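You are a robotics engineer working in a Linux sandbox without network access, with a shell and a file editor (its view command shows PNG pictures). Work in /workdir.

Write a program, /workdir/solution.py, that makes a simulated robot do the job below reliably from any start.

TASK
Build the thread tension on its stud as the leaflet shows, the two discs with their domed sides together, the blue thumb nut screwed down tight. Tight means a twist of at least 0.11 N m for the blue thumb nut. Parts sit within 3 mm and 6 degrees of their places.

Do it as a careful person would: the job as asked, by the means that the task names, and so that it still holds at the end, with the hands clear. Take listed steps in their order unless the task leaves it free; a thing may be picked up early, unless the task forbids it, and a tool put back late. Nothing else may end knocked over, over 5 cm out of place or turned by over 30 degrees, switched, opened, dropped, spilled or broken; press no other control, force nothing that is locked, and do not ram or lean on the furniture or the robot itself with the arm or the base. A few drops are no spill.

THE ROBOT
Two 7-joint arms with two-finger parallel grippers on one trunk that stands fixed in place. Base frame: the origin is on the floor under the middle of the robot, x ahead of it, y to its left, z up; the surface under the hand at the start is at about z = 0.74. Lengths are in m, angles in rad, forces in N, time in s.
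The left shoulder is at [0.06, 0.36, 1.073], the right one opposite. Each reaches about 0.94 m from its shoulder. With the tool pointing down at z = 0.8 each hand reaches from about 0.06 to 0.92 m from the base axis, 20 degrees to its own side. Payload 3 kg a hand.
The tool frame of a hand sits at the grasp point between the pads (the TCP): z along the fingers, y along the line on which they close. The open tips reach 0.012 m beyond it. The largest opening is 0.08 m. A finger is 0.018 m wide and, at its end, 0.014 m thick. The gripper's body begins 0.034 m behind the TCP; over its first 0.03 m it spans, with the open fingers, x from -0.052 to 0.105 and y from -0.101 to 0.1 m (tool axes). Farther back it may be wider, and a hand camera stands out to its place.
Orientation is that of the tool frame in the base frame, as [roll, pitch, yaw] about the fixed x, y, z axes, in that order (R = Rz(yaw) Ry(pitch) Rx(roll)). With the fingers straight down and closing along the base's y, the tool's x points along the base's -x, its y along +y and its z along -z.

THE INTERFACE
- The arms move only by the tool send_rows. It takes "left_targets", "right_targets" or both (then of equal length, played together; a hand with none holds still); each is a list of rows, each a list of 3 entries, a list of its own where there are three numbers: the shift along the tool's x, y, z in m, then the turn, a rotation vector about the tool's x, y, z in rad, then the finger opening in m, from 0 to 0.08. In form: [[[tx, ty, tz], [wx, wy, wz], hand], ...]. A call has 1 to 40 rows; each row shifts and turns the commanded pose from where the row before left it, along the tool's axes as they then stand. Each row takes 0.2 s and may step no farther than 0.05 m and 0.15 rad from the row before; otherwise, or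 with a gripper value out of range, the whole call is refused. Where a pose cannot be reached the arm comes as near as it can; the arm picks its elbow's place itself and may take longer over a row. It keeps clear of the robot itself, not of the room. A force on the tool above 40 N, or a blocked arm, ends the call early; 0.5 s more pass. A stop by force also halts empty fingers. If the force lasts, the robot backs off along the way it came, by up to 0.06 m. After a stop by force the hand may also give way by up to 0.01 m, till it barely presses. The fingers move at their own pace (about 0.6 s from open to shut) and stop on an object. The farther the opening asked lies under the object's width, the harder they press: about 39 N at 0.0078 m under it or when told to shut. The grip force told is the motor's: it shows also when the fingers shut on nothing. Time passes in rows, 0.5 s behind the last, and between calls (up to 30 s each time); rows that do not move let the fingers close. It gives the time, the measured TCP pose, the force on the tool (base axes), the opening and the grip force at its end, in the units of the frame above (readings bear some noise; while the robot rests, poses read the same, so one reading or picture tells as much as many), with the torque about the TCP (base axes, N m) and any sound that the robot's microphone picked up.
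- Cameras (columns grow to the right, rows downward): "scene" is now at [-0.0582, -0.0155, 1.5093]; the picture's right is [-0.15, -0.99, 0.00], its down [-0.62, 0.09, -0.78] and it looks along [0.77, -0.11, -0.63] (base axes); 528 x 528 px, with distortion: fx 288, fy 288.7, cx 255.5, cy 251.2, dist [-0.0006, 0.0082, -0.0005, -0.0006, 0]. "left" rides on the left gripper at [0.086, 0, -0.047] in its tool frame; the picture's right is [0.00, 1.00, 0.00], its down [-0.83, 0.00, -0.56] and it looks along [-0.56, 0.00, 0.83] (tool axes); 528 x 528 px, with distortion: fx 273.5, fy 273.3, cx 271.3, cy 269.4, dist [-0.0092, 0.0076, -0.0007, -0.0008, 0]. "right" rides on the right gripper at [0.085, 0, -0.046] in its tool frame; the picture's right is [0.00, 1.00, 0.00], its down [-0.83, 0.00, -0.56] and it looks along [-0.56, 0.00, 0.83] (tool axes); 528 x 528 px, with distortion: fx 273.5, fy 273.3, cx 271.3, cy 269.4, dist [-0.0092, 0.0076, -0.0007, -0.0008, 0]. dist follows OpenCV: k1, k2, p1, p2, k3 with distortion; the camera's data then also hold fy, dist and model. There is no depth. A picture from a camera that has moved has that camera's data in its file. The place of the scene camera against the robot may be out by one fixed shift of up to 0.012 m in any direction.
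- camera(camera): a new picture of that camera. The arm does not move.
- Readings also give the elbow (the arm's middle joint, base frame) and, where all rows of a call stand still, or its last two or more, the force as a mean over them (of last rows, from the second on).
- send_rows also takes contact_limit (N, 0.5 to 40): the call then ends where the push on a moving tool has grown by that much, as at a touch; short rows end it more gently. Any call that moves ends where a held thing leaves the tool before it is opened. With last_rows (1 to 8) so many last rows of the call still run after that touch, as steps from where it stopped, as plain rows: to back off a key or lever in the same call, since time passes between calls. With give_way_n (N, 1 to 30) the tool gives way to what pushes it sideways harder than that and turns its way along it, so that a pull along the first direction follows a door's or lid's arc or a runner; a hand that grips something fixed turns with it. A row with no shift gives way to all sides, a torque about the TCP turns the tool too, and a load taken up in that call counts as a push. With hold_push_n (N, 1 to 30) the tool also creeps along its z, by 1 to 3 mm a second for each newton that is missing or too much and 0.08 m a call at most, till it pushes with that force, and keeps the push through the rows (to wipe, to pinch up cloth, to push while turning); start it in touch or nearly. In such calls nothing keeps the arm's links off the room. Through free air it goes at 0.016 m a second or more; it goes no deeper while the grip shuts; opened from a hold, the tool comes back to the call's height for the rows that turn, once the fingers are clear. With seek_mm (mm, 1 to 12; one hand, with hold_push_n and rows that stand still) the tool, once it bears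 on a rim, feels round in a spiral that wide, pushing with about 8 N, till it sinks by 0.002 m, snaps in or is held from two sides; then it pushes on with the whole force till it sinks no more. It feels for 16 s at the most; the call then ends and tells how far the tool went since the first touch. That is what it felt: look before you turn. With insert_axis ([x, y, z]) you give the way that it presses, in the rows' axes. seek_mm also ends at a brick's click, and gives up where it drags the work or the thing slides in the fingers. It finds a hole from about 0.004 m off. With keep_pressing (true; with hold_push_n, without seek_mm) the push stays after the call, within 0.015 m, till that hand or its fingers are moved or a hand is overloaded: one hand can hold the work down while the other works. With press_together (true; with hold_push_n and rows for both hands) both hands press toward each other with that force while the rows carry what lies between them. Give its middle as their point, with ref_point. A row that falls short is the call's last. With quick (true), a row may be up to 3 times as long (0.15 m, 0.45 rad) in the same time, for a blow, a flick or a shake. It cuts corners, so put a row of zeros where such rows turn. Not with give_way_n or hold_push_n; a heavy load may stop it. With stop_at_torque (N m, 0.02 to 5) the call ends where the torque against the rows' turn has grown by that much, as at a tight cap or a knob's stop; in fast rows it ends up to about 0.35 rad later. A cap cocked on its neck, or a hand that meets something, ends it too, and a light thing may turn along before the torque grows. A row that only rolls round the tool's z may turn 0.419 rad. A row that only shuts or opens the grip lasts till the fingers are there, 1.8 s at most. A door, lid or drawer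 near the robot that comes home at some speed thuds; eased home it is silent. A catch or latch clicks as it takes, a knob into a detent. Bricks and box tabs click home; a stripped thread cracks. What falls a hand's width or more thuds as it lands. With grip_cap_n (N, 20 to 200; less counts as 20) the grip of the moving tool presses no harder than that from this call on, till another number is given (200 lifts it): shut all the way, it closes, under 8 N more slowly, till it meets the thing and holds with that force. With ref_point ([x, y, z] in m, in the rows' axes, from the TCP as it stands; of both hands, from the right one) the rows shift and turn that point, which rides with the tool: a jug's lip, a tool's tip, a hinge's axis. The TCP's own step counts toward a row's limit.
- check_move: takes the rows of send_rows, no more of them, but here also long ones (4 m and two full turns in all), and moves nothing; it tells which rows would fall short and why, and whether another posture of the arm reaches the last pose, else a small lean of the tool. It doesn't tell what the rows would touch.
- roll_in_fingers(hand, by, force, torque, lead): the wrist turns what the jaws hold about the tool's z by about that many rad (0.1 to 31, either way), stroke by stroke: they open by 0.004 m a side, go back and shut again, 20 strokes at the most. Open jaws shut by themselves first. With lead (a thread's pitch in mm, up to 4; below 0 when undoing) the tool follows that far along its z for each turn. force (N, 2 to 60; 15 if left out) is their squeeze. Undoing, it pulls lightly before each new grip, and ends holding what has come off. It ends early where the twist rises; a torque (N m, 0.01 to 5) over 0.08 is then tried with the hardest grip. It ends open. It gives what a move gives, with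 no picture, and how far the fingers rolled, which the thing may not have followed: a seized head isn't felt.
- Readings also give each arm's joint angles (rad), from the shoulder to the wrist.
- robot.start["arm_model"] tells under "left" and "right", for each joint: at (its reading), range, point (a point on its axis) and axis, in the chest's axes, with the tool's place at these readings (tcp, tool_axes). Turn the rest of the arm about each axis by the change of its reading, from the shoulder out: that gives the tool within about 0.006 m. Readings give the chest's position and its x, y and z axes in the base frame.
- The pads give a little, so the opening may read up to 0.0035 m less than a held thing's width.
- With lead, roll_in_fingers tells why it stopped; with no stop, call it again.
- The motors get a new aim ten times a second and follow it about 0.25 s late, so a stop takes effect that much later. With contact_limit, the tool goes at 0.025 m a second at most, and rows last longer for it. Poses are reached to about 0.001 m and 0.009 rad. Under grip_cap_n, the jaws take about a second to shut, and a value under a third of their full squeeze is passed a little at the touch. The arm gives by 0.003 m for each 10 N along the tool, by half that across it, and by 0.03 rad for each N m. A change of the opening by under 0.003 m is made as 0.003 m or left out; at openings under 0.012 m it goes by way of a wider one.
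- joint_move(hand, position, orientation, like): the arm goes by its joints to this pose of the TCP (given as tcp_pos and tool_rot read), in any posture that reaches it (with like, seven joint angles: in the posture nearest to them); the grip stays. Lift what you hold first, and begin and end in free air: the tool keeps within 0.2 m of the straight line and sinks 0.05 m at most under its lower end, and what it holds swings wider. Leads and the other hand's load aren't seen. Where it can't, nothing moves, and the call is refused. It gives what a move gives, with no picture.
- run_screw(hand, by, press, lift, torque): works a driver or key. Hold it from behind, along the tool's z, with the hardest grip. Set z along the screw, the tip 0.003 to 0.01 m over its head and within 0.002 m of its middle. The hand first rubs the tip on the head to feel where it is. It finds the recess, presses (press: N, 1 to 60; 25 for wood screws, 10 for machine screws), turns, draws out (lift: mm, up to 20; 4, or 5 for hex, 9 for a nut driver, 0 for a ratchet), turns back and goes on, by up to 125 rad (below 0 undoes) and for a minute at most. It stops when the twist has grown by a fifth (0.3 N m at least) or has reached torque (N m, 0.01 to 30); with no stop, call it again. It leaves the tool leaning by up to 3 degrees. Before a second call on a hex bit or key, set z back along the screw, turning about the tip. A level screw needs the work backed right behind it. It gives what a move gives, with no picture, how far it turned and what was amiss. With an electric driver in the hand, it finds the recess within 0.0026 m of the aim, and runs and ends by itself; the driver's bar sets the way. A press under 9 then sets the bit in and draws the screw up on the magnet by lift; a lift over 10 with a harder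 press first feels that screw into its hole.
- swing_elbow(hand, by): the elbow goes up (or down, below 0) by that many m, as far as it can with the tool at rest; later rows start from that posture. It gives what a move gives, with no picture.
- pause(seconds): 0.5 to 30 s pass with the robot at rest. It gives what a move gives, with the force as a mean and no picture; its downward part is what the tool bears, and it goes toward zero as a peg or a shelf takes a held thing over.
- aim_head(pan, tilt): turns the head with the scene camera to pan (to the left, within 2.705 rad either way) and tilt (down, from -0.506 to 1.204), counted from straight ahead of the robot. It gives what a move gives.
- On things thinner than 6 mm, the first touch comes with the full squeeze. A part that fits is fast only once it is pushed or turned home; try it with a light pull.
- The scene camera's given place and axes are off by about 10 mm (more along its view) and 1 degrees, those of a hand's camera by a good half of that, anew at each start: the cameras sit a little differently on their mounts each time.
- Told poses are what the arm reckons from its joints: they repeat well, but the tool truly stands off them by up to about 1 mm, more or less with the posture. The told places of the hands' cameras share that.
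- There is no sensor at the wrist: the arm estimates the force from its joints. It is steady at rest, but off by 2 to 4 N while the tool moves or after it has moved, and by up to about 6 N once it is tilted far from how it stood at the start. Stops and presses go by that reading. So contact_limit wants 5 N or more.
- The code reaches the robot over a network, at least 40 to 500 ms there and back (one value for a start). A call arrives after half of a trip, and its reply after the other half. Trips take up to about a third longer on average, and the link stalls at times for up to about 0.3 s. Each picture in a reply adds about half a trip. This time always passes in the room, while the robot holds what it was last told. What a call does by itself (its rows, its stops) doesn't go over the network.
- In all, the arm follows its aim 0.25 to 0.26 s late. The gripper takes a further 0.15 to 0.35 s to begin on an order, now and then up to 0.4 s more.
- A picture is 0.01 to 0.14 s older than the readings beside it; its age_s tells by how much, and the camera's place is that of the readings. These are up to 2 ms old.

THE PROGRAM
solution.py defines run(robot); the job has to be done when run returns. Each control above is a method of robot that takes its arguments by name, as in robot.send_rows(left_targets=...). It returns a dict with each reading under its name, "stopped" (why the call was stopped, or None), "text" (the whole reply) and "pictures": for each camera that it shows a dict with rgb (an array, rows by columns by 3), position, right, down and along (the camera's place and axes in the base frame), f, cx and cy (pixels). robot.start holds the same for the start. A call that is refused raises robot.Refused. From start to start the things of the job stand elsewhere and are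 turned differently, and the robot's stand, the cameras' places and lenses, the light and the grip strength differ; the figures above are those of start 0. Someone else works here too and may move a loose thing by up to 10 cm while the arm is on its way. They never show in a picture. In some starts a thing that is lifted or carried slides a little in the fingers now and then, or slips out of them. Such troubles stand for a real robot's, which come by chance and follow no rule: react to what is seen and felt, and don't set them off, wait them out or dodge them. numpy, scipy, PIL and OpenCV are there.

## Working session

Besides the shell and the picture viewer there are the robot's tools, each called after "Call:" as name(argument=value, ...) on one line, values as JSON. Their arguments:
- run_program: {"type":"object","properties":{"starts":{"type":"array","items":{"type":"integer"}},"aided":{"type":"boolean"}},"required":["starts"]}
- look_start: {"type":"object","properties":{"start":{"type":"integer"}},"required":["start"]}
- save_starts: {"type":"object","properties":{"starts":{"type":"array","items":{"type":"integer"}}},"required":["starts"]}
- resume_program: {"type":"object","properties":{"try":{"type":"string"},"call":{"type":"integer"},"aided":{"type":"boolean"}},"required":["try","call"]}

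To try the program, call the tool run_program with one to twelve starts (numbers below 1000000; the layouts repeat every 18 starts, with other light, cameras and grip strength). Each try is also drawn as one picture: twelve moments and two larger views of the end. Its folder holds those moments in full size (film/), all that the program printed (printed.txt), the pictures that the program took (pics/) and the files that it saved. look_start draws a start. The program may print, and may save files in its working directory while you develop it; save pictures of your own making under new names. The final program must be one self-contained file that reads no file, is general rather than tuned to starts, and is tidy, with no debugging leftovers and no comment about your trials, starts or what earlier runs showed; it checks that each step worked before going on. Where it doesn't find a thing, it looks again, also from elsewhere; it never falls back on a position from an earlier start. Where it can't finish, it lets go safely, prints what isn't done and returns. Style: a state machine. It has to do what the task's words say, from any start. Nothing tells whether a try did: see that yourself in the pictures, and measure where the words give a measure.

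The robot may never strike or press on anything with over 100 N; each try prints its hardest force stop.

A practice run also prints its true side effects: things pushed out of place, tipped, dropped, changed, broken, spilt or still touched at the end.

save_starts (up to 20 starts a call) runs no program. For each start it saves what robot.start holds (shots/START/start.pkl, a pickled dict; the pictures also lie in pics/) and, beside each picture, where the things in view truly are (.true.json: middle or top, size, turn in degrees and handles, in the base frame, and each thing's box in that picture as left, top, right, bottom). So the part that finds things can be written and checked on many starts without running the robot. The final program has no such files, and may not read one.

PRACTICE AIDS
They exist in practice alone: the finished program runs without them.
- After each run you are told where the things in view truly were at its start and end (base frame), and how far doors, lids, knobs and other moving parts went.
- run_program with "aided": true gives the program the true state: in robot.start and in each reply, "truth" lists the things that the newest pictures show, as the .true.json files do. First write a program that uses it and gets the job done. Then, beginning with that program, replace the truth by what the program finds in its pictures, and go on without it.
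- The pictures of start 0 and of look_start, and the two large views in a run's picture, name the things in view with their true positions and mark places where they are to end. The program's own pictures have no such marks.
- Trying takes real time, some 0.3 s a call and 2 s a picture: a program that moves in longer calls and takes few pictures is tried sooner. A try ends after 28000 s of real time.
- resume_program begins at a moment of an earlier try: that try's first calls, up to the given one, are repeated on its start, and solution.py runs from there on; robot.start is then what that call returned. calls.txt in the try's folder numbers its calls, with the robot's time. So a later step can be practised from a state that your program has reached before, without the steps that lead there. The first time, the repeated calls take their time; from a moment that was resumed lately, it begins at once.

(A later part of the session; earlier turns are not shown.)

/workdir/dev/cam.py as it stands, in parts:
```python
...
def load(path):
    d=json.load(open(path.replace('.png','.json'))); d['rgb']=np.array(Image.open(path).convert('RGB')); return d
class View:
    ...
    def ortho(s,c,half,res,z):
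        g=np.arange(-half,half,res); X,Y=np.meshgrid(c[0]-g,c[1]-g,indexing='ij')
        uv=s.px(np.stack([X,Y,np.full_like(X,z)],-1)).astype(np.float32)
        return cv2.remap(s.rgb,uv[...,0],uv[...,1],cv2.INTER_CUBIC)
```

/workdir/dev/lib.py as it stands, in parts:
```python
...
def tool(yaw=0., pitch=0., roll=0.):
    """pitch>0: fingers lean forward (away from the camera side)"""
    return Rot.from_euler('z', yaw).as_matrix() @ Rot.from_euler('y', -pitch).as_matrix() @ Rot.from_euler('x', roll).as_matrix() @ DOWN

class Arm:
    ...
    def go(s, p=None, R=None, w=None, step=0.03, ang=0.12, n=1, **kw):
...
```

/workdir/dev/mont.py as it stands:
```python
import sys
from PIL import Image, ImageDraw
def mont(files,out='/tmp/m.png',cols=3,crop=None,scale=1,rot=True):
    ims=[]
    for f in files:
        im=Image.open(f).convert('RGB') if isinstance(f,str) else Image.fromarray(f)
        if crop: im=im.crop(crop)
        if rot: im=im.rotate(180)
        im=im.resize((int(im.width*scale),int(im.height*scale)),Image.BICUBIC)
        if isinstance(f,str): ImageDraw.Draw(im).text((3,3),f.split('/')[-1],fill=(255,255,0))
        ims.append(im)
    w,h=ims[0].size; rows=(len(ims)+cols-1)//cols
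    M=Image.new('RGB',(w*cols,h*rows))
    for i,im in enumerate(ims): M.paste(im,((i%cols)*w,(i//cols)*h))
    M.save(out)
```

View /tmp/a.png

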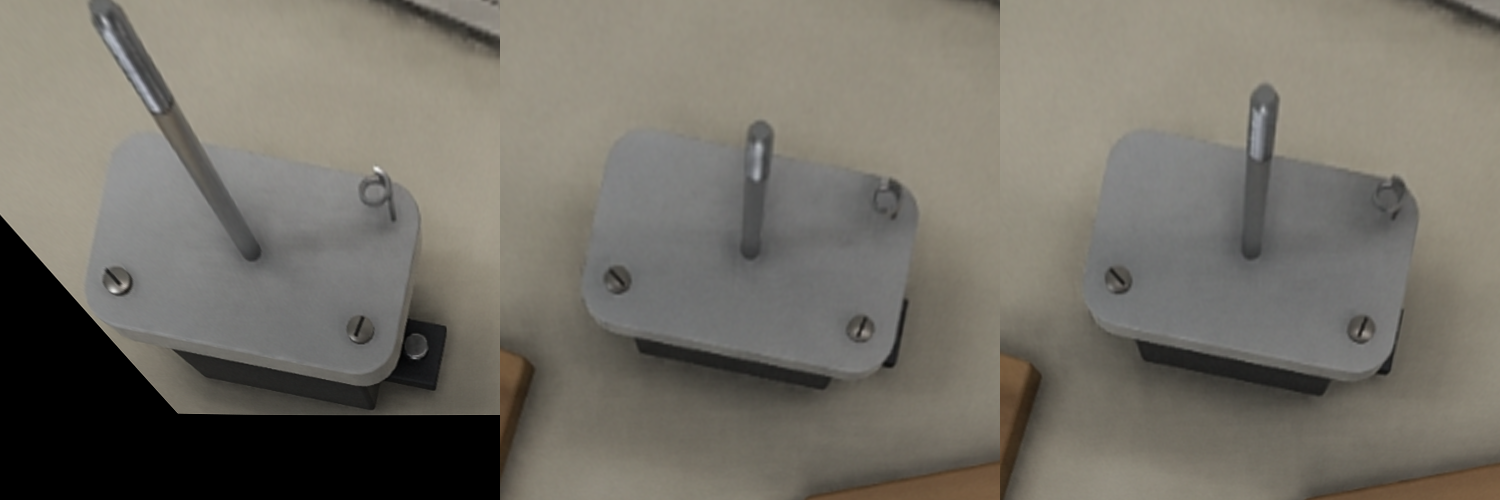

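```bash
cd /workdir; cat > dev/e2.py <<'EOF'
def run(robot):
    L=Arm(robot,'left',None); R=Arm(robot,'right',None)
    T={ (t['name'],t['tilt']):np.array(t['centre']) for t in robot.start['truth']}
    log=[]
    S=np.array([0.6693,-0.1752,0.8255])
    def rep(A,tag):
        r=A.last; n=A.name
        print(tag, r['time'], r[n+'_tcp_pos'], 'F',r[n+'_force'],'T',r[n+'_torque'],'w',r[n+'_width'],r[n+'_gripper_force'], r.get('sound',''))
    def shot(A,tag,k=None):
        r=robot.camera(camera=A.name); log.append((tag,r,A.last)); rep(A,tag)
        if k: print('    ',[(t['centre'],t['tilt']) for t in r['truth'] if t['name']==k[0]])
    for A,k,d in [(R,('red felt washer',0),.03),(L,('tension disc',0),.034),(R,('tension disc',180),.034),(L,('brass release washer',0),.027),(L,('cone spring',0),.023),(R,('black stop washer',0),.02),(L,('blue thumb nut',0),.024)]:
        print('=====',k)
        c=T[k].copy(); c[2]=0.764 if 'nut' not in k[0] else 0.770
        home=A.p.copy()
        A.go(c+[0,0,0.06],tool(0,0),d+0.02)
        A.go(c+[0,0,0.007],step=0.015); shot(A,'open',k)
        A.go(w=0.0,grip_cap_n=30); A.go(n=3); shot(A,'shut',k)
        A.go(c+[0,0,0.02],step=0.005)
        A.go([c[0],c[1],0.86]); shot(A,'up',k)
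        A.go([S[0],S[1],0.86]); A.go(S+[0,0,0.016],step=0.01); shot(A,'over',k)
        if 'nut' in k[0]:
            A.go(S+[0,0,0.003],step=0.002,contact_limit=5); shot(A,'on',k)
            break
        A.go(S+[0,0,-0.002],step=0.002,contact_limit=5); shot(A,'on',k)
        A.go(S+[0,0,-0.012],step=0.002,contact_limit=5); shot(A,'on2',k)
        A.go(w=d+0.01); A.go(n=2); shot(A,'free',k)
        A.go(S+[0,0,0.05]); shot(A,'after',k)
        A.go([0.5,0.15 if A is L else -0.45,0.95])
    pickle.dump(log,open('log.pkl','wb'))
EOF
cat dev/lib.py dev/e2.py > solution.py
```

```text
(no output)
```

Call:
run_program(starts=[0], aided=true)

```text
start 0: the program ran to its end; ended at 219 s after 146 calls; force stops 1, the hardest at 40 N; side effects: tension thumb is still touched; picture: runs/004_start0/film.png
truly, at the start (base frame, m): red felt washer middle [0.577, -0.3, 0.764], turned -79.0 degrees; tension disc middle [0.658, 0.07, 0.764], turned -107.0 degrees; tension disc middle [0.589, -0.365, 0.764], turned -79.0 degrees; brass release washer middle [0.618, -0.056, 0.764], turned -107.0 degrees; cone spring middle [0.677, 0.133, 0.771], turned -107.0 degrees; black stop washer middle [0.565, -0.235, 0.764], turned -79.0 degrees; blue thumb nut middle [0.638, 0.007, 0.768], turned -107.0 degrees; short peg board middle [0.577, -0.3, 0.753], turned -79.0 degrees; long peg board middle [0.648, 0.038, 0.753], turned -107.0 degrees
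truly, at the end (base frame, m): red felt washer middle [0.669, -0.175, 0.78], turned -68.0 degrees; tension disc middle [0.657, -0.142, 0.78], turned -106.0 degrees; tension disc middle [0.669, -0.176, 0.784], turned -79.0 degrees; brass release washer middle [0.695, -0.159, 0.78], turned -78.0 degrees; cone spring middle [0.512, -0.184, 0.749], turned -105.0 degrees; black stop washer middle [0.669, -0.175, 0.788], turned -64.0 degrees; blue thumb nut middle [0.669, -0.171, 0.833], turned -105.0 degrees; short peg board middle [0.577, -0.3, 0.753], turned -79.0 degrees; leaflet middle [0.883, -0.258, 0.873], turned -112.0 degrees; long peg board middle [0.648, 0.039, 0.753], turned -107.0 degrees

     [([0.665, -0.172, 0.835], 4)]
free 160.3 [0.6674, -0.1725, 0.8286] F [-1.4, 1.2, 0.0] T [-0.02, -0.18, -0.01] w 0.0328 0.1 
     [([0.51, -0.191, 0.749], 104)]
after 162.4 [0.668, -0.1739, 0.8752] F [-1.0, 0.5, -1.7] T [-0.18, -0.17, 0.01] w 0.0328 0.0 
     [([0.512, -0.184, 0.749], 104)]
===== ('black stop washer', 0)
open 171.4 [0.5648, -0.2351, 0.7698] F [1.1, 1.0, 0.3] T [-0.28, 0.2, 0.08] w 0.04 0.1 
     [([0.565, -0.235, 0.764], 0)]
shut 175.8 [0.5647, -0.235, 0.7697] F [1.0, 1.0, 0.3] T [-0.28, 0.19, 0.06] w 0.0188 26.7 
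     [([0.565, -0.235, 0.764], 0)]
up 179.7 [0.5653, -0.2354, 0.8595] F [0.8, -0.3, -1.4] T [-0.06, 0.24, -0.09] w 0.0188 26.6 
     [([0.566, -0.235, 0.853], 0)]
over 183.8 [0.6698, -0.1749, 0.8409] F [1.3, -0.3, 1.1] T [-0.03, 0.14, -0.24] w 0.0188 26.3 
     [([0.671, -0.175, 0.835], 0)]
STOP stopped in row 6 (right hand): the force on the tool changed by as much as was asked; the commanded pose now lies on the row's line, as far along as the tool got
on 186.7 [0.6695, -0.1749, 0.8332] F [1.4, -0.5, 1.7] T [-0.09, 0.32, -0.08] w 0.0188 26.0 
     [([0.67, -0.175, 0.828], 0)]
STOP stopped in row 3 (right hand): the force on the tool changed by as much as was asked; the commanded pose now lies on the row's line, as far along as the tool got
on2 188.8 [0.6696, -0.1749, 0.8333] F [0.9, 0.6, 1.1] T [-0.14, 0.14, 0.05] w 0.0188 25.6 
     [([0.67, -0.175, 0.827], 0)]
free 192.2 [0.6696, -0.1749, 0.8333] F [0.9, 0.6, 1.0] T [-0.15, 0.14, 0.05] w 0.0296 0.1 
     [([0.669, -0.175, 0.788], 0)]
after 194.4 [0.6692, -0.175, 0.8757] F [1.0, 0.3, -1.9] T [-0.19, 0.11, -0.02] w 0.0296 0.1 
     [([0.669, -0.175, 0.788], 0)]
===== ('blue thumb nut', 0)
open 202.7 [0.6374, 0.0068, 0.7759] F [-0.6, 1.2, -0.8] T [-0.13, -0.11, 0.0] w 0.0436 0.0 
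     [([0.638, 0.01, 0.768], 0)]
shut 207.1 [0.6374, 0.0068, 0.7762] F [-0.9, 1.2, -0.9] T [-0.12, -0.15, 0.0] w 0.0228 26.7 
     [([0.639, 0.006, 0.768], 0)]
up 211.0 [0.6373, 0.0066, 0.8596] F [0.0, 1.5, -0.9] T [-0.19, -0.07, 0.04] w 0.0228 26.6 
     [([0.639, 0.007, 0.851], 0)]
over 215.5 [0.668, -0.1709, 0.8413] F [-0.4, 0.2, -1.4] T [0.02, -0.18, 0.12] w 0.0228 26.7 
     [([0.669, -0.171, 0.833], 0)]
STOP stopped in row 3 (left hand): the force on the tool changed by as much as was asked; the commanded pose now lies on the row's line, as far along as the tool got
on 217.7 [0.6681, -0.1706, 0.8405] F [-0.2, 0.3, -0.8] T [-0.04, -0.13, 0.12] w 0.0228 26.8 
     [([0.669, -0.171, 0.833], 0)]
```

```bash
cd /workdir; ls runs; cut -c1-170 runs/004_start0/printed.txt | head -100
```

```text
002_start0
003_start0
004_start0
===== ('red felt washer', 0)
open 4.5 [0.5764, -0.3001, 0.7713] F [1.7, -1.2, 0.6] T [0.02, 0.21, -0.09] w 0.05 0.0 
     [([0.577, -0.3, 0.764], 0)]
shut 8.8 [0.5764, -0.3001, 0.7709] F [1.5, -1.4, -0.6] T [0.08, 0.28, -0.09] w 0.0288 25.9 
     [([0.578, -0.3, 0.764], 0)]
up 12.6 [0.5768, -0.3002, 0.86] F [1.3, 0.2, -1.4] T [-0.14, 0.21, -0.02] w 0.0288 26.5 
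     [([0.578, -0.3, 0.853], 0)]
over 16.8 [0.6693, -0.1753, 0.8413] F [0.5, -0.7, 2.3] T [-0.07, -0.03, 0.02] w 0.0288 26.2 
     [([0.671, -0.175, 0.835], 0)]
STOP stopped in row 7 (right hand): the force on the tool changed by as much as was asked; the commanded pose now lies on the row's line, as far along as the tool got
on 19.9 [0.6688, -0.1754, 0.8343] F [0.6, -0.5, 1.8] T [-0.09, 0.05, -0.09] w 0.0288 26.1 
     [([0.67, -0.175, 0.828], 0)]
STOP stopped in row 3 (right hand): the force on the tool changed by as much as was asked; the commanded pose now lies on the row's line, as far along as the tool got
on2 22.2 [0.6688, -0.1753, 0.8344] F [1.3, -0.6, 1.5] T [-0.07, 0.18, -0.11] w 0.0288 26.1 
     [([0.67, -0.175, 0.828], 0)]
free 25.6 [0.6689, -0.1753, 0.8344] F [1.4, -0.6, 1.5] T [-0.04, 0.18, -0.11] w 0.0396 0.1 
     [([0.669, -0.175, 0.78], 0)]
after 27.7 [0.6695, -0.1753, 0.8752] F [1.8, -0.6, -0.9] T [0.0, 0.27, -0.11] w 0.0396 0.1 
     [([0.669, -0.175, 0.78], 0)]
===== ('tension disc', 0)
open 36.8 [0.6579, 0.0697, 0.7713] F [-1.6, 0.9, -0.5] T [-0.14, -0.14, -0.03] w 0.054 0.0 
     [([0.658, 0.07, 0.764], 0), ([0.589, -0.365, 0.764], 180)]
shut 41.0 [0.6584, 0.0702, 0.7712] F [-1.5, 1.1, -1.0] T [-0.14, -0.12, -0.03] w 0.032 26.4 
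     [([0.658, 0.07, 0.764], 0), ([0.589, -0.365, 0.764], 180)]
up 45.0 [0.6583, 0.0706, 0.859] F [-0.5, 0.1, -1.8] T [-0.04, -0.1, -0.09] w 0.032 25.8 
     [([0.657, 0.07, 0.853], 0), ([0.589, -0.365, 0.764], 180)]
over 49.9 [0.6685, -0.1701, 0.8415] F [-1.3, 0.4, -1.5] T [-0.1, -0.12, 0.0] w 0.032 26.1 
     [([0.668, -0.17, 0.834], 0), ([0.589, -0.365, 0.764], 180)]
STOP stopped in row 7 (left hand): the force on the tool changed by as much as was asked; the commanded pose now lies on the row's line, as far along as the tool got
on 53.1 [0.6688, -0.17, 0.8358] F [-1.1, 0.7, -1.2] T [-0.15, -0.17, 0.06] w 0.032 26.2 
     [([0.668, -0.17, 0.829], 0), ([0.589, -0.365, 0.764], 180)]
STOP stopped in row 2 (left hand): the force on the tool changed by as much as was asked; the commanded pose now lies on the row's line, as far along as the tool got
on2 55.2 [0.669, -0.1701, 0.8357] F [-1.2, 1.0, -1.6] T [-0.18, -0.21, -0.02] w 0.032 26.1 
     [([0.668, -0.17, 0.829], 1), ([0.589, -0.365, 0.764], 180)]
free 58.6 [0.669, -0.1701, 0.8357] F [-1.2, 0.8, -1.4] T [-0.17, -0.2, -0.02] w 0.044 0.1 
     [([0.658, -0.143, 0.78], 0), ([0.589, -0.365, 0.764], 180)]
after 60.8 [0.668, -0.1714, 0.8556] F [-0.8, 0.4, 0.6] T [-0.03, -0.15, -0.02] w 0.044 0.1 
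     [([0.658, -0.143, 0.78], 0), ([0.589, -0.365, 0.764], 180)]
===== ('tension disc', 180)
open 69.3 [0.5898, -0.3651, 0.7704] F [0.5, -0.2, 1.1] T [-0.02, 0.06, -0.16] w 0.0536 0.0 
     [([0.658, -0.143, 0.78], 0), ([0.589, -0.365, 0.764], 180)]
shut 73.8 [0.5897, -0.3652, 0.7706] F [0.5, -0.3, 1.1] T [0.0, 0.05, -0.17] w 0.0324 26.5 
     [([0.658, -0.143, 0.78], 0), ([0.59, -0.365, 0.764], 180)]
up 77.6 [0.5885, -0.3651, 0.8593] F [0.2, -0.4, -0.6] T [-0.04, 0.13, 0.02] w 0.0324 26.8 
     [([0.658, -0.143, 0.78], 0), ([0.589, -0.365, 0.854], 180)]
over 83.4 [0.67, -0.176, 0.8408] F [1.6, -0.6, 1.4] T [-0.1, 0.2, -0.02] w 0.0324 27.2 
     [([0.658, -0.143, 0.78], 0), ([0.67, -0.176, 0.835], 180)]
on 87.1 [0.6697, -0.1757, 0.8222] F [0.3, -1.6, 0.5] T [0.06, 0.16, 0.01] w 0.032 27.0 
     [([0.658, -0.143, 0.78], 0), ([0.67, -0.176, 0.816], 179)]
on2 90.1 [0.6697, -0.1753, 0.8129] F [1.6, -1.9, 0.9] T [0.09, 0.32, 0.03] w 0.032 26.7 
     [([0.658, -0.143, 0.78], 0), ([0.669, -0.176, 0.807], 179)]
free 93.8 [0.6696, -0.1753, 0.8128] F [1.6, -1.9, 1.2] T [0.07, 0.32, 0.04] w 0.044 0.1 
     [([0.658, -0.143, 0.78], 0), ([0.669, -0.175, 0.784], 180)]
after 96.1 [0.6698, -0.1756, 0.8747] F [2.5, 0.5, -0.8] T [-0.1, 0.26, -0.06] w 0.044 0.1 
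     [([0.658, -0.143, 0.78], 0), ([0.669, -0.175, 0.784], 180)]
===== ('brass release washer', 0)
STOP stopped in row 4 (left hand): the force on the tool passed its limit at 40 N (the readings are from after the stop); the commanded pose is now the measured one
open 104.9 [0.6161, -0.0531, 0.7641] F [-1.1, 0.1, -0.3] T [0.01, -0.04, 0.03] w 0.0472 0.0 
     [([0.618, -0.056, 0.764], 0)]
shut 109.2 [0.6162, -0.0533, 0.7641] F [-0.8, -0.3, -1.5] T [0.0, -0.03, 0.02] w 0.0256 27.1 
     [([0.618, -0.053, 0.764], 1)]
up 113.4 [0.6182, -0.0564, 0.8601] F [-1.3, 0.8, -2.0] T [-0.16, -0.18, -0.12] w 0.0256 26.9 
     [([0.62, -0.057, 0.86], 1)]
over 117.7 [0.6672, -0.1702, 0.8409] F [-0.9, 0.9, -0.4] T [-0.19, -0.18, 0.06] w 0.0256 26.0 
     [([0.669, -0.17, 0.841], 1)]
STOP stopped in row 10 (left hand): the force on the tool changed by as much as was asked; the commanded pose now lies on the row's line, as far along as the tool got
on 121.6 [0.6669, -0.1702, 0.8287] F [0.0, 0.7, -1.0] T [-0.15, -0.04, 0.04] w 0.0256 26.0 
     [([0.669, -0.17, 0.829], 0)]
STOP stopped in row 3 (left hand): the force on the tool changed by as much as was asked; the commanded pose now lies on the row's line, as far along as the tool got
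on2 123.8 [0.6675, -0.171, 0.8284] F [-0.1, 0.4, -1.5] T [-0.05, -0.04, 0.01] w 0.0256 26.8 
     [([0.669, -0.171, 0.829], 0)]
free 127.4 [0.6675, -0.171, 0.8284] F [0.2, 0.6, -1.4] T [-0.08, 0.0, 0.01] w 0.0368 0.0 
     [([0.695, -0.159, 0.78], 0)]
after 129.4 [0.6673, -0.173, 0.8639] F [0.1, -0.7, -1.4] T [-0.05, -0.09, -0.06] w 0.0368 0.1 
     [([0.695, -0.159, 0.78], 0)]
===== ('cone spring', 0)
open 138.4 [0.6763, 0.1348, 0.764] F [-6.9, 2.3, 12.4] T [0.01, -0.19, -0.01] w 0.0428 0.7 
     [([0.678, 0.134, 0.771], 0)]
shut 142.8 [0.6771, 0.1353, 0.7641] F [-4.4, 1.6, 12.1] T [0.0, -0.16, -0.05] w 0.0216 26.3 
     [([0.676, 0.135, 0.771], 0)]
up 146.7 [0.6753, 0.1346, 0.8475] F [-0.5, -0.3, -2.1] T [-0.03, -0.13, 0.01] w 0.0216 26.1 
     [([0.674, 0.134, 0.854], 0)]
over 152.2 [0.6668, -0.172, 0.83] F [-1.0, 0.5, 0.0] T [-0.07, -0.13, -0.02] w 0.0216 25.7 
     [([0.665, -0.172, 0.836], 0)]
STOP stopped in row 3 (left hand): the force on the tool changed by as much as was asked; the commanded pose now lies on the row's line, as far along as the tool got
on 154.5 [0.6672, -0.1722, 0.8286] F [-1.1, 1.3, 0.0] T [-0.08, -0.16, -0.05] w 0.0216 26.1 
     [([0.665, -0.172, 0.835], 4)]
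STOP stopped in row 3 (left hand): the force on the tool changed by as much as was asked; the commanded pose now lies on the row's line, as far along as the tool got
on2 156.9 [0.6674, -0.1725, 0.8286] F [-1.2, 1.1, -0.1] T [-0.01, -0.16, 0.01] w 0.0216 25.8 
     [([0.665, -0.172, 0.835], 4)]
free 160.3 [0.6674, -0.1725, 0.8286] F [-1.4, 1.2, 0.0] T [-0.02, -0.18, -0.01] w 0.0328 0.1 
     [([0.51, -0.191, 0.749], 104)]
after 162.4 [0.668, -0.1739, 0.8752] F [-1.0, 0.5, -1.7] T [-0.18, -0.17, 0.01] w 0.0328 0.0 
     [([0.512, -0.184, 0.749], 104)]
===== ('black stop washer', 0)
open 171.4 [0.5648, -0.2351, 0.7698] F [1.1, 1.0, 0.3] T [-0.28, 0.2, 0.08] w 0.04 0.1 
     [([0.565, -0.235, 0.764], 0)]
shut 175.8 [0.5647, -0.235, 0.7697] F [1.0, 1.0, 0.3] T [-0.28, 0.19, 0.06] w 0.0188 26.7 
     [([0.565, -0.235, 0.764], 0)]
up 179.7 [0.5653, -0.2354, 0.8595] F [0.8, -0.3, -1.4] T [-0.06, 0.24, -0.09] w 0.0188 26.6 
```

```bash
cd /workdir
python3 -c "
import pickle
for s in range(18):
    d=pickle.load(open(f'shots/{s}/start.pkl','rb'))
    print(s,d['left_tcp_pos'],d['left_tool_rot'],d['right_tcp_pos'],d['right_tool_rot'],d['head pan, tilt'],d['pictures']['left']['f'],d['pictures']['right']['f'],d['pictures']['scene']['f'],d['chest position'], d['pictures']['left']['dist'])
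"
cat > dev/e3.py <<'EOF'
def run(robot):
    L=Arm(robot,'left',None); R=Arm(robot,'right',None)
    log=[]
    def shot(A,tag):
        r=robot.camera(camera=A.name); log.append((tag,A.name,r,A.last))
    L.go([0.50,0.28,1.04],tool(0,0),step=0.04); shot(L,'a')
    R.go([0.50,-0.22,1.04],tool(0,0),step=0.04); shot(R,'a')
    L.go([0.58,0.16,0.98],tool(0,0),step=0.04); shot(L,'b')
    R.go([0.58,-0.16,0.98],tool(0,0),step=0.04); shot(R,'b')
    pickle.dump(log,open('log.pkl','wb'))
EOF
cat dev/lib.py dev/e3.py > solution.py
```

```text
0 [0.5272, 0.1336, 1.1187] [-3.141, 0.0, 3.142] [0.4477, -0.388, 1.0758] [3.141, 0.0, -3.141] [-0.147, 0.675] 273.5 273.5 288.0 [0.0001, 0.0001, 1.073] [-0.0092  0.0076 -0.0007 -0.0008  0.    ]
1 [0.5897, 0.3419, 1.0724] [3.142, 0.0, 3.14] [0.6597, -0.196, 1.0928] [-3.141, 0.0, 3.14] [0.157, 0.721] 273.5 273.5 230.3 [-0.0002, 0.0, 1.0731] [-0.0092  0.0076 -0.0007 -0.0008  0.    ]
2 [0.5321, 0.2131, 1.0796] [-3.142, 0.0, -3.142] [0.5554, -0.3254, 1.0499] [-3.14, 0.0, -3.136] [-0.051, 0.775] 273.5 273.5 255.2 [0.0, -0.0, 1.0728] [-0.0092  0.0076 -0.0007 -0.0008  0.    ]
3 [0.5023, 0.3165, 1.0841] [3.142, 0.0, -3.141] [0.6031, -0.1282, 1.0163] [3.141, 0.0, 3.142] [0.042, 0.827] 273.5 273.5 206.0 [-0.0002, -0.0001, 1.0729] [-0.0092  0.0076 -0.0007 -0.0008  0.    ]
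4 [0.6, 0.2079, 1.0565] [-3.141, 0.0, -3.141] [0.5524, -0.3065, 1.0292] [-3.142, 0.0, -3.141] [0.075, 0.749] 273.5 273.5 288.7 [0.0001, 0.0002, 1.073] [-0.0092  0.0076 -0.0007 -0.0008  0.    ]
5 [0.6053, 0.1077, 1.1182] [-3.142, 0.0, 3.142] [0.4735, -0.3386, 1.0471] [3.142, 0.0, 3.142] [-0.311, 0.976] 273.5 273.5 252.2 [-0.0, -0.0001, 1.073] [-0.0092  0.0076 -0.0007 -0.0008  0.    ]
6 [0.5943, 0.3028, 1.0327] [-3.142, 0.0, 3.142] [0.5708, -0.1948, 1.0269] [3.141, 0.0, 3.14] [0.096, 0.754] 273.5 273.5 243.7 [-0.0, 0.0001, 1.0731] [-0.0092  0.0076 -0.0007 -0.0008  0.    ]
7 [0.492, 0.3056, 1.0228] [3.142, 0.002, 3.14] [0.5467, -0.1626, 1.0253] [-3.14, 0.002, -3.142] [-0.028, 0.876] 273.5 273.5 249.5 [0.0001, 0.0001, 1.0728] [-0.0092  0.0076 -0.0007 -0.0008  0.    ]
8 [0.4157, 0.3742, 1.0699] [3.142, 0.0, -3.142] [0.4812, -0.0626, 1.0233] [-3.14, 0.0, 3.141] [0.29, 0.784] 273.5 273.5 249.4 [0.0001, 0.0, 1.0728] [-0.0092  0.0076 -0.0007 -0.0008  0.    ]
9 [0.5356, 0.2165, 1.0404] [-3.14, -0.002, -3.14] [0.6212, -0.2262, 1.1087] [3.141, 0.0, -3.141] [0.009, 0.778] 273.5 273.5 264.0 [-0.0, -0.0, 1.0729] [-0.0092  0.0076 -0.0007 -0.0008  0.    ]
10 [0.4772, 0.3397, 1.031] [-3.142, 0.0, -3.141] [0.5516, -0.1303, 1.1215] [3.142, -0.001, -3.142] [0.173, 0.614] 273.5 273.5 219.8 [0.0001, 0.0002, 1.0729] [-0.0092  0.0076 -0.0007 -0.0008  0.    ]
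11 [0.6329, 0.2222, 1.0297] [3.141, 0.0, -3.141] [0.455, -0.2835, 1.0976] [-3.141, 0.0, -3.142] [-0.087, 0.916] 273.5 273.5 252.9 [0.0002, -0.0001, 1.0729] [-0.0092  0.0076 -0.0007 -0.0008  0.    ]
12 [0.3887, 0.3417, 1.1199] [3.141, 0.0, -3.141] [0.6294, -0.1047, 1.0608] [-3.141, 0.0, 3.141] [0.136, 0.71] 273.5 273.5 252.7 [0.0001, 0.0, 1.0732] [-0.0092  0.0076 -0.0007 -0.0008  0.    ]
13 [0.6049, 0.2046, 1.0854] [-3.141, -0.002, -3.142] [0.6074, -0.2296, 1.1053] [-3.142, 0.0, -3.14] [-0.005, 0.846] 273.5 273.5 223.2 [-0.0, -0.0, 1.0729] [-0.0092  0.0076 -0.0007 -0.0008  0.    ]
14 [0.4538, 0.2634, 1.0134] [-3.141, 0.0, 3.142] [0.5018, -0.1113, 1.0205] [3.141, 0.0, 3.141] [0.096, 0.754] 273.5 273.5 264.0 [0.0, -0.0001, 1.073] [-0.0092  0.0076 -0.0007 -0.0008  0.    ]
15 [0.5572, 0.2075, 1.1017] [3.142, 0.0, 3.141] [0.5459, -0.2393, 1.0157] [-3.142, 0.0, -3.141] [0.042, 0.808] 273.5 273.5 237.3 [0.0001, -0.0001, 1.073] [-0.0092  0.0076 -0.0007 -0.0008  0.    ]
16 [0.522, 0.1476, 1.0857] [3.142, -0.001, -3.138] [0.5418, -0.3419, 1.0921] [3.141, 0.002, -3.14] [-0.225, 0.944] 273.5 273.5 278.4 [0.0, 0.0001, 1.0731] [-0.0092  0.0076 -0.0007 -0.0008  0.    ]
17 [0.6215, 0.2435, 1.0285] [3.141, 0.0, 3.142] [0.5464, -0.3889, 1.0778] [-3.142, 0.0, -3.141] [-0.063, 0.503] 273.5 273.5 232.7 [0.0001, -0.0, 1.0731] [-0.0092  0.0076 -0.0007 -0.0008  0.    ]
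```

Call:
run_program(starts=[1,5,8,10,12,17], aided=true)

```text
start 1: the program ran to its end; ended at 8 s after 8 calls; force stops 0; side effects: none; picture: runs/005_start1/film.png
truly, at the start (base frame, m): red felt washer middle [0.71, -0.095, 0.764], turned -55.0 degrees; tension disc middle [0.743, 0.371, 0.764], turned -91.0 degrees; tension disc middle [0.748, -0.149, 0.764], turned -55.0 degrees; brass release washer middle [0.741, 0.239, 0.764], turned -91.0 degrees; cone spring middle [0.743, 0.437, 0.771], turned -91.0 degrees; black stop washer middle [0.673, -0.041, 0.764], turned -55.0 degrees; blue thumb nut middle [0.742, 0.305, 0.768], turned -91.0 degrees; long peg board middle [0.742, 0.338, 0.753], turned -91.0 degrees; short peg board middle [0.71, -0.095, 0.753], turned -55.0 degrees
truly, at the end (base frame, m): red felt washer middle [0.71, -0.095, 0.764], turned -55.0 degrees; tension disc middle [0.743, 0.371, 0.764], turned -91.0 degrees; tension disc middle [0.748, -0.149, 0.764], turned -55.0 degrees; brass release washer middle [0.741, 0.239, 0.764], turned -91.0 degrees; cone spring middle [0.743, 0.437, 0.771], turned -91.0 degrees; black stop washer middle [0.673, -0.041, 0.764], turned -55.0 degrees; blue thumb nut middle [0.742, 0.305, 0.768], turned -91.0 degrees; short peg board middle [0.71, -0.095, 0.753], turned -55.0 degrees; long peg board middle [0.742, 0.338, 0.753], turned -91.0 degrees

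start 5: the program ran to its end; ended at 10 s after 8 calls; force stops 0; side effects: none; picture: runs/005_start5/film.png
truly, at the start (base frame, m): red felt washer middle [0.564, -0.343, 0.764], turned -126.0 degrees; tension disc middle [0.591, 0.046, 0.764], turned -79.0 degrees; tension disc middle [0.525, -0.397, 0.764], turned -126.0 degrees; brass release washer middle [0.617, -0.084, 0.764], turned -79.0 degrees; cone spring middle [0.579, 0.11, 0.771], turned -79.0 degrees; black stop washer middle [0.603, -0.29, 0.764], turned -126.0 degrees; blue thumb nut middle [0.604, -0.019, 0.768], turned -79.0 degrees; short peg board middle [0.564, -0.343, 0.753], turned -126.0 degrees; long peg board middle [0.598, 0.013, 0.753], turned -79.0 degrees; leaflet middle [0.833, -0.315, 0.873], turned -107.0 degrees
truly, at the end (base frame, m): red felt washer middle [0.564, -0.343, 0.764], turned -126.0 degrees; tension disc middle [0.591, 0.046, 0.764], turned -79.0 degrees; tension disc middle [0.525, -0.397, 0.764], turned -126.0 degrees; brass release washer middle [0.617, -0.084, 0.764], turned -79.0 degrees; cone spring middle [0.579, 0.11, 0.771], turned -79.0 degrees; black stop washer middle [0.603, -0.29, 0.764], turned -126.0 degrees; blue thumb nut middle [0.604, -0.019, 0.768], turned -79.0 degrees; long peg board middle [0.598, 0.013, 0.753], turned -79.0 degrees; short peg board middle [0.564, -0.343, 0.753], turned -126.0 degrees; leaflet middle [0.833, -0.315, 0.873], turned -107.0 degrees

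start 8: the program ran to its end; ended at 6 s after 8 calls; force stops 0; side effects: none; picture: runs/005_start8/film.png
truly, at the start (base frame, m): red felt washer middle [0.71, -0.009, 0.764], turned -60.0 degrees; tension disc middle [0.636, 0.397, 0.764], turned -55.0 degrees; tension disc middle [0.743, -0.066, 0.764], turned -60.0 degrees; brass release washer middle [0.711, 0.289, 0.764], turned -55.0 degrees; cone spring middle [0.599, 0.452, 0.771], turned -55.0 degrees; black stop washer middle [0.677, 0.048, 0.764], turned -60.0 degrees; blue thumb nut middle [0.674, 0.343, 0.768], turned -55.0 degrees; short peg board middle [0.71, -0.009, 0.753], turned -60.0 degrees; long peg board middle [0.655, 0.37, 0.753], turned -55.0 degrees
truly, at the end (base frame, m): red felt washer middle [0.71, -0.009, 0.764], turned -60.0 degrees; tension disc middle [0.636, 0.397, 0.764], turned -55.0 degrees; tension disc middle [0.743, -0.066, 0.764], turned -60.0 degrees; brass release washer middle [0.711, 0.289, 0.764], turned -55.0 degrees; cone spring middle [0.599, 0.452, 0.771], turned -55.0 degrees; black stop washer middle [0.677, 0.048, 0.764], turned -60.0 degrees; blue thumb nut middle [0.674, 0.343, 0.768], turned -55.0 degrees; short peg board middle [0.71, -0.009, 0.753], turned -60.0 degrees; long peg board middle [0.655, 0.37, 0.753], turned -55.0 degrees

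start 10: the program ran to its end; ended at 8 s after 8 calls; force stops 0; side effects: none; picture: runs/005_start10/film.png
truly, at the start (base frame, m): red felt washer middle [0.792, -0.057, 0.764], turned -99.0 degrees; tension disc middle [0.748, 0.444, 0.764], turned -76.0 degrees; tension disc middle [0.782, -0.123, 0.764], turned -99.0 degrees; brass release washer middle [0.779, 0.316, 0.764], turned -76.0 degrees; cone spring middle [0.732, 0.509, 0.771], turned -76.0 degrees; black stop washer middle [0.802, 0.008, 0.764], turned -99.0 degrees; blue thumb nut middle [0.764, 0.38, 0.768], turned -76.0 degrees; long peg board middle [0.756, 0.412, 0.753], turned -76.0 degrees
truly, at the end (base frame, m): red felt washer middle [0.792, -0.057, 0.764], turned -99.0 degrees; tension disc middle [0.748, 0.444, 0.764], turned -76.0 degrees; tension disc middle [0.782, -0.123, 0.764], turned -99.0 degrees; brass release washer middle [0.779, 0.316, 0.764], turned -76.0 degrees; cone spring middle [0.732, 0.509, 0.771], turned -76.0 degrees; black stop washer middle [0.802, 0.008, 0.764], turned -99.0 degrees; blue thumb nut middle [0.764, 0.38, 0.768], turned -76.0 degrees; short peg board middle [0.792, -0.057, 0.753], turned -99.0 degrees; long peg board middle [0.756, 0.412, 0.753], turned -76.0 degrees

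start 12: the program ran to its end; ended at 9 s after 8 calls; force stops 0; side effects: none; picture: runs/005_start12/film.png
truly, at the start (base frame, m): red felt washer middle [0.719, -0.017, 0.764], turned -85.0 degrees; tension disc middle [0.64, 0.449, 0.764], turned -113.0 degrees; tension disc middle [0.724, -0.083, 0.764], turned -85.0 degrees; brass release washer middle [0.589, 0.327, 0.764], turned -113.0 degrees; cone spring middle [0.666, 0.509, 0.771], turned -113.0 degrees; black stop washer middle [0.713, 0.049, 0.764], turned -85.0 degrees; blue thumb nut middle [0.615, 0.388, 0.768], turned -113.0 degrees; short peg board middle [0.719, -0.017, 0.753], turned -85.0 degrees; leaflet middle [0.884, 0.119, 0.873], turned -92.0 degrees; long peg board middle [0.627, 0.418, 0.753], turned -113.0 degrees
truly, at the end (base frame, m): red felt washer middle [0.719, -0.017, 0.764], turned -85.0 degrees; tension disc middle [0.64, 0.449, 0.764], turned -113.0 degrees; tension disc middle [0.724, -0.083, 0.764], turned -85.0 degrees; brass release washer middle [0.589, 0.327, 0.764], turned -113.0 degrees; black stop washer middle [0.713, 0.049, 0.764], turned -85.0 degrees; blue thumb nut middle [0.615, 0.388, 0.768], turned -113.0 degrees; short peg board middle [0.719, -0.017, 0.753], turned -85.0 degrees; leaflet middle [0.884, 0.119, 0.873], turned -92.0 degrees; long peg board middle [0.627, 0.418, 0.753], turned -113.0 degrees

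start 17: the program ran to its end; ended at 8 s after 8 calls; force stops 0; side effects: none; picture: runs/005_start17/film.png
truly, at the start (base frame, m): red felt washer middle [0.7, -0.254, 0.764], turned -61.0 degrees; tension disc middle [0.714, 0.112, 0.764], turned -78.0 degrees; tension disc middle [0.732, -0.311, 0.764], turned -61.0 degrees; brass release washer middle [0.741, -0.017, 0.764], turned -78.0 degrees; cone spring middle [0.7, 0.177, 0.771], turned -78.0 degrees; black stop washer middle [0.668, -0.196, 0.764], turned -61.0 degrees; blue thumb nut middle [0.727, 0.047, 0.768], turned -78.0 degrees; long peg board middle [0.721, 0.08, 0.753], turned -78.0 degrees; short peg board middle [0.7, -0.254, 0.753], turned -61.0 degrees
truly, at the end (base frame, m): red felt washer middle [0.7, -0.254, 0.764], turned -61.0 degrees; tension disc middle [0.714, 0.112, 0.764], turned -78.0 degrees; tension disc middle [0.732, -0.311, 0.764], turned -61.0 degrees; brass release washer middle [0.741, -0.017, 0.764], turned -78.0 degrees; cone spring middle [0.7, 0.177, 0.771], turned -78.0 degrees; black stop washer middle [0.668, -0.196, 0.764], turned -61.0 degrees; blue thumb nut middle [0.727, 0.047, 0.768], turned -78.0 degrees; short peg board middle [0.7, -0.254, 0.753], turned -61.0 degrees; long peg board middle [0.721, 0.08, 0.753], turned -78.0 degrees; leaflet middle [0.984, -0.055, 0.873], turned -91.0 degrees
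```

```bash
cd /workdir/dev; python3 -c "
from cam import *; from mont import *; import pickle
ims=[]
for s in [1,5,8,10,12,17]:
    log=pickle.load(open(f'../runs/005_start{s}/log.pkl','rb'))
    a,b=[View(log[i][2]['pictures'][log[i][1]]).ortho([0.7,0.05],0.6,0.0015,0.766)[230:590] for i in (0,1)]
    ims.append(np.hstack([a[:,:430],b[:,430:]]))
mont(ims,'/tmp/a.png',2,rot=False)
"
```

```text
(no output)
```

View /tmp/a.png

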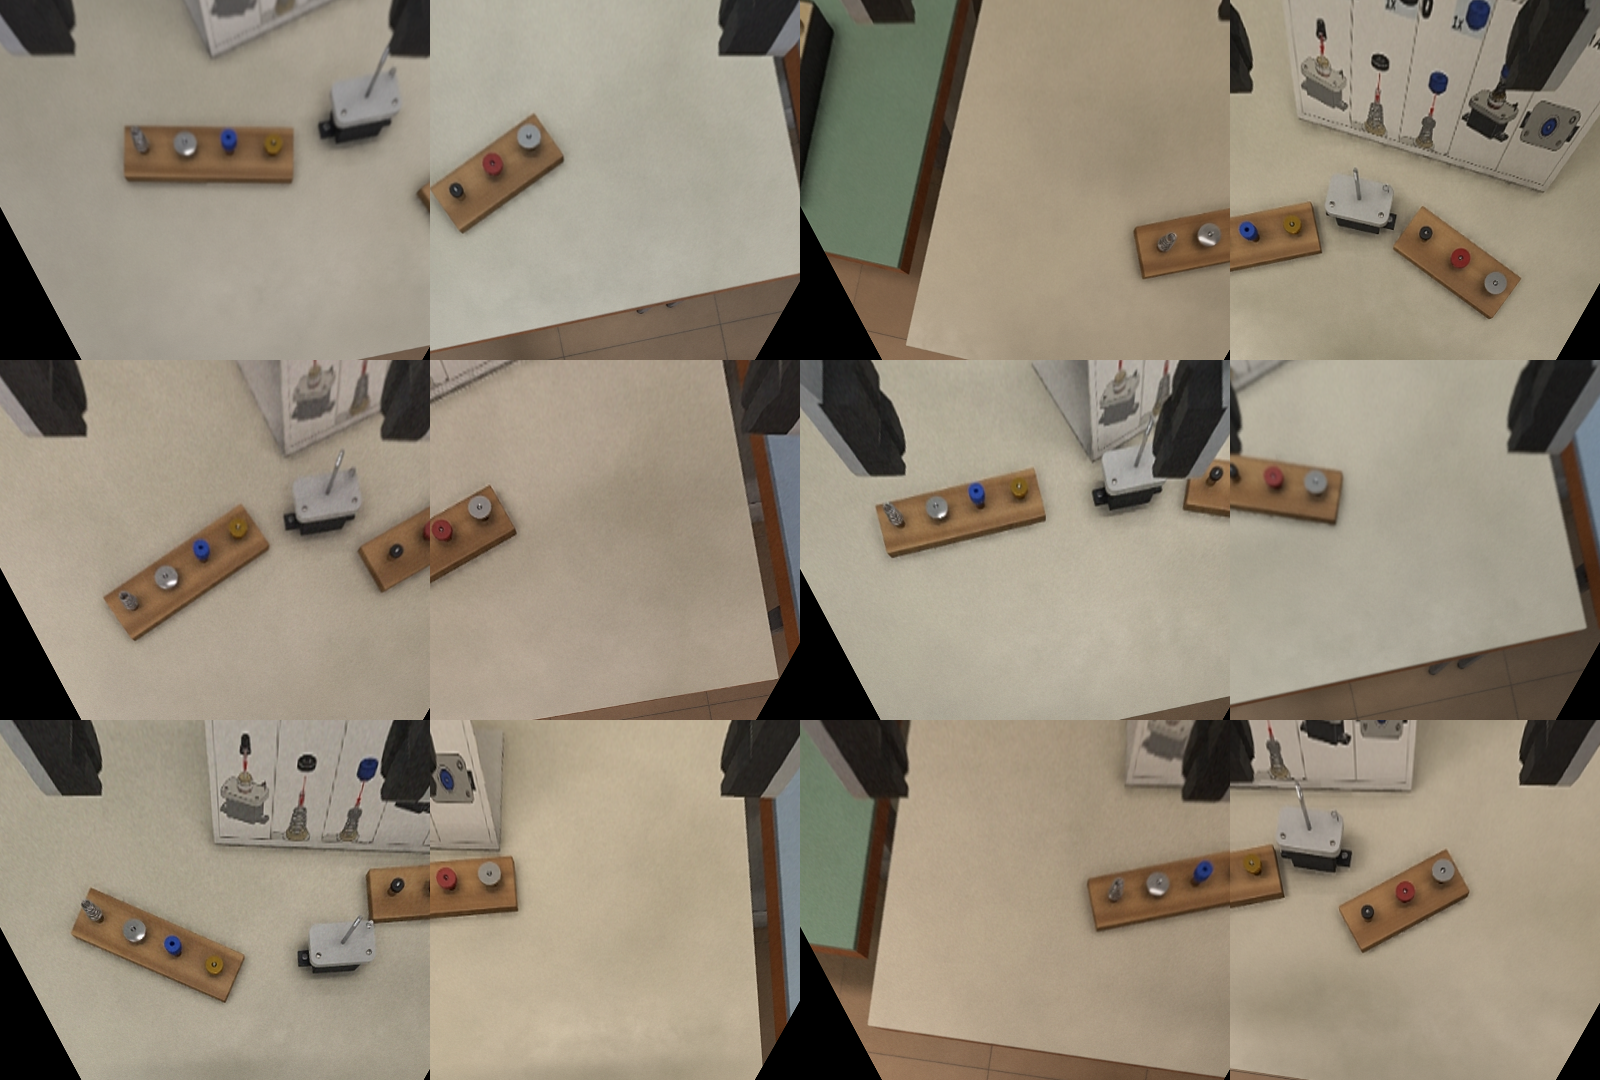

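```bash
cd /workdir; cat > dev/lib.py <<'EOF'
import numpy as np, cv2, pickle
from scipy.spatial.transform import Rotation as Rot

def rot_of(rpy): return Rot.from_euler('xyz', rpy).as_matrix()
DOWN = np.diag([-1., 1., -1.])
def tool(yaw=0., pitch=0., roll=0.):
    return Rot.from_euler('z', yaw).as_matrix() @ Rot.from_euler('y', -pitch).as_matrix() @ Rot.from_euler('x', roll).as_matrix() @ DOWN
LOG=[]
class Arm:
    def __init__(s, robot, name, st=None):
        s.robot, s.name = robot, name
        s.take(robot.start); s.w = s.last[name+'_width']; s.aim=s.R
    def take(s,r):
        s.last=r; s.p=np.array(r[s.name+'_tcp_pos']); s.R=rot_of(r[s.name+'_tool_rot']); return r
    def rows(s, p, R, w, step=0.03, ang=0.12, n=1):
        rv = Rot.from_matrix(s.R.T @ R).as_rotvec()
        n = max(n, int(np.ceil(np.linalg.norm(p-s.p)/step)), int(np.ceil(np.linalg.norm(rv)/ang)))
        out=[]; Rc=s.R
        for i in range(n):
            out.append([list(map(float,Rc.T@((p-s.p)/n))), list(map(float,rv/n)), float(w)])
            Rc = Rc@Rot.from_rotvec(rv/n).as_matrix()
        return out
    def send(s,rows,**kw):
        r=s.take(s.robot.send_rows(**{s.name+'_targets': rows}, **kw))
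        if r['stopped']: print('   STOP',r['stopped'][:150])
        return r
    def go(s, p=None, R=None, w=None, step=0.04, ang=0.14, n=1, **kw):
        p = s.p if p is None else np.array(p,float); s.aim = s.aim if R is None else R; s.w = s.w if w is None else w
        rows = s.rows(p,s.aim,s.w,step,ang,n)
        for i in range(0,len(rows),40):
            r=s.send(rows[i:i+40],**kw)
            if r['stopped']: break
        return r
    def fine(s,p,tol=0.0003,**kw):
        e=[]
        for i in range(4):
            s.go(p,**(kw if i==0 else {})); e.append(((s.p-p)*1e3).round(1).tolist())
            if np.linalg.norm(s.p-p)<tol: break
        return e
    def grip(s,w,n=1,**kw):
        s.w=w; return s.send([[[0,0,0],[0,0,0],w]]*n,**kw)
    def rep(s,tag,extra=''):
        r=s.last; n=s.name
        print(tag, r['time'], r[n+'_tcp_pos'], 'F',r[n+'_force'],'w',r[n+'_width'],r[n+'_gripper_force'], r.get('sound',''),extra)
    def shot(s,tag,k=None):
        r=s.robot.camera(camera=s.name); LOG.append((tag,s.name,r,s.last))
        t=[(t['centre'],t['tilt']) for t in r.get('truth',[]) if t['name']==k]
        if k: s.rep(tag,t)
        return t
EOF
cat > dev/e4.py <<'EOF'
def run(robot):
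    A=Arm(robot,'right'); L=Arm(robot,'left')
    L.go([0.35,0.45,1.05])
    T={ (t['name'],t['tilt']):np.array(t['centre']) for t in robot.start['truth']}
    S=np.array([0.669,-0.1753,0.8255]); B=np.array([-0.001,0,0])
    for k,d in [(('red felt washer',0),.03),(('tension disc',0),.034),(('tension disc',180),.034),(('brass release washer',0),.027),(('cone spring',0),.023),(('black stop washer',0),.02),(('blue thumb nut',0),.024)]:
        print('=====',k); n=k[0]
        c=T[k].copy()+B; c[2]=0.764 if 'nut' not in n else 0.768
        A.go(c+[0,0,0.06],tool(0,0),d+0.016)
        A.go(c+[0,0,0.025]); A.shot('hover')
        print(A.fine(c+[0,0,0.007],step=0.01)); A.shot('open')
        A.grip(0,grip_cap_n=30); A.shot('shut',n)
        A.go(c+[0,0,0.02],step=0.005); A.go([c[0],c[1],0.81])
        Q=np.array([0.50,-0.1,0.757])
        A.go([Q[0],Q[1],0.81]); A.go(Q)
        A.go(Q-[0,0,0.012],step=0.002,contact_limit=5); A.shot('touch',n)
        A.grip(d+0.012); A.go(Q+[0,0,0.025]); t=A.shot('table',n)
        t=min(t,key=lambda t:np.linalg.norm(np.array(t[0])-Q)); Q[:2]=(t[0]+B)[:2]
        A.fine(Q); A.go(Q-[0,0,0.012],step=0.002,contact_limit=5); A.rep('tips')
        A.go(A.p+[0,0,0.0005]); A.grip(0); A.shot('tshut',n)
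        A.go(Q+[0,0,0.01],step=0.004); A.go([Q[0],Q[1],0.86]); 
        A.go([S[0]+B[0],S[1],0.86]); A.shot('over',n)
        print(A.fine(S+B+[0,0,0.016],step=0.01))
        A.go(S+B+[0,0,-0.005],step=0.002,contact_limit=6); A.shot('on',n)
        if 'nut' in n: break
        if A.last['stopped']:
            r=A.send([[[0,0,0],[0,0,0],0]]*3,hold_push_n=6,seek_mm=3); print(r['text'].split('time:')[0], r['text'][-300:]); A.shot('seek',n)
        A.grip(d+0.01); A.go(S+[0,0,0.04]); A.shot('after',n)
    pickle.dump(LOG,open('log.pkl','wb'))
EOF
cat dev/lib.py dev/e4.py > solution.py
```

```text
(no output)
```

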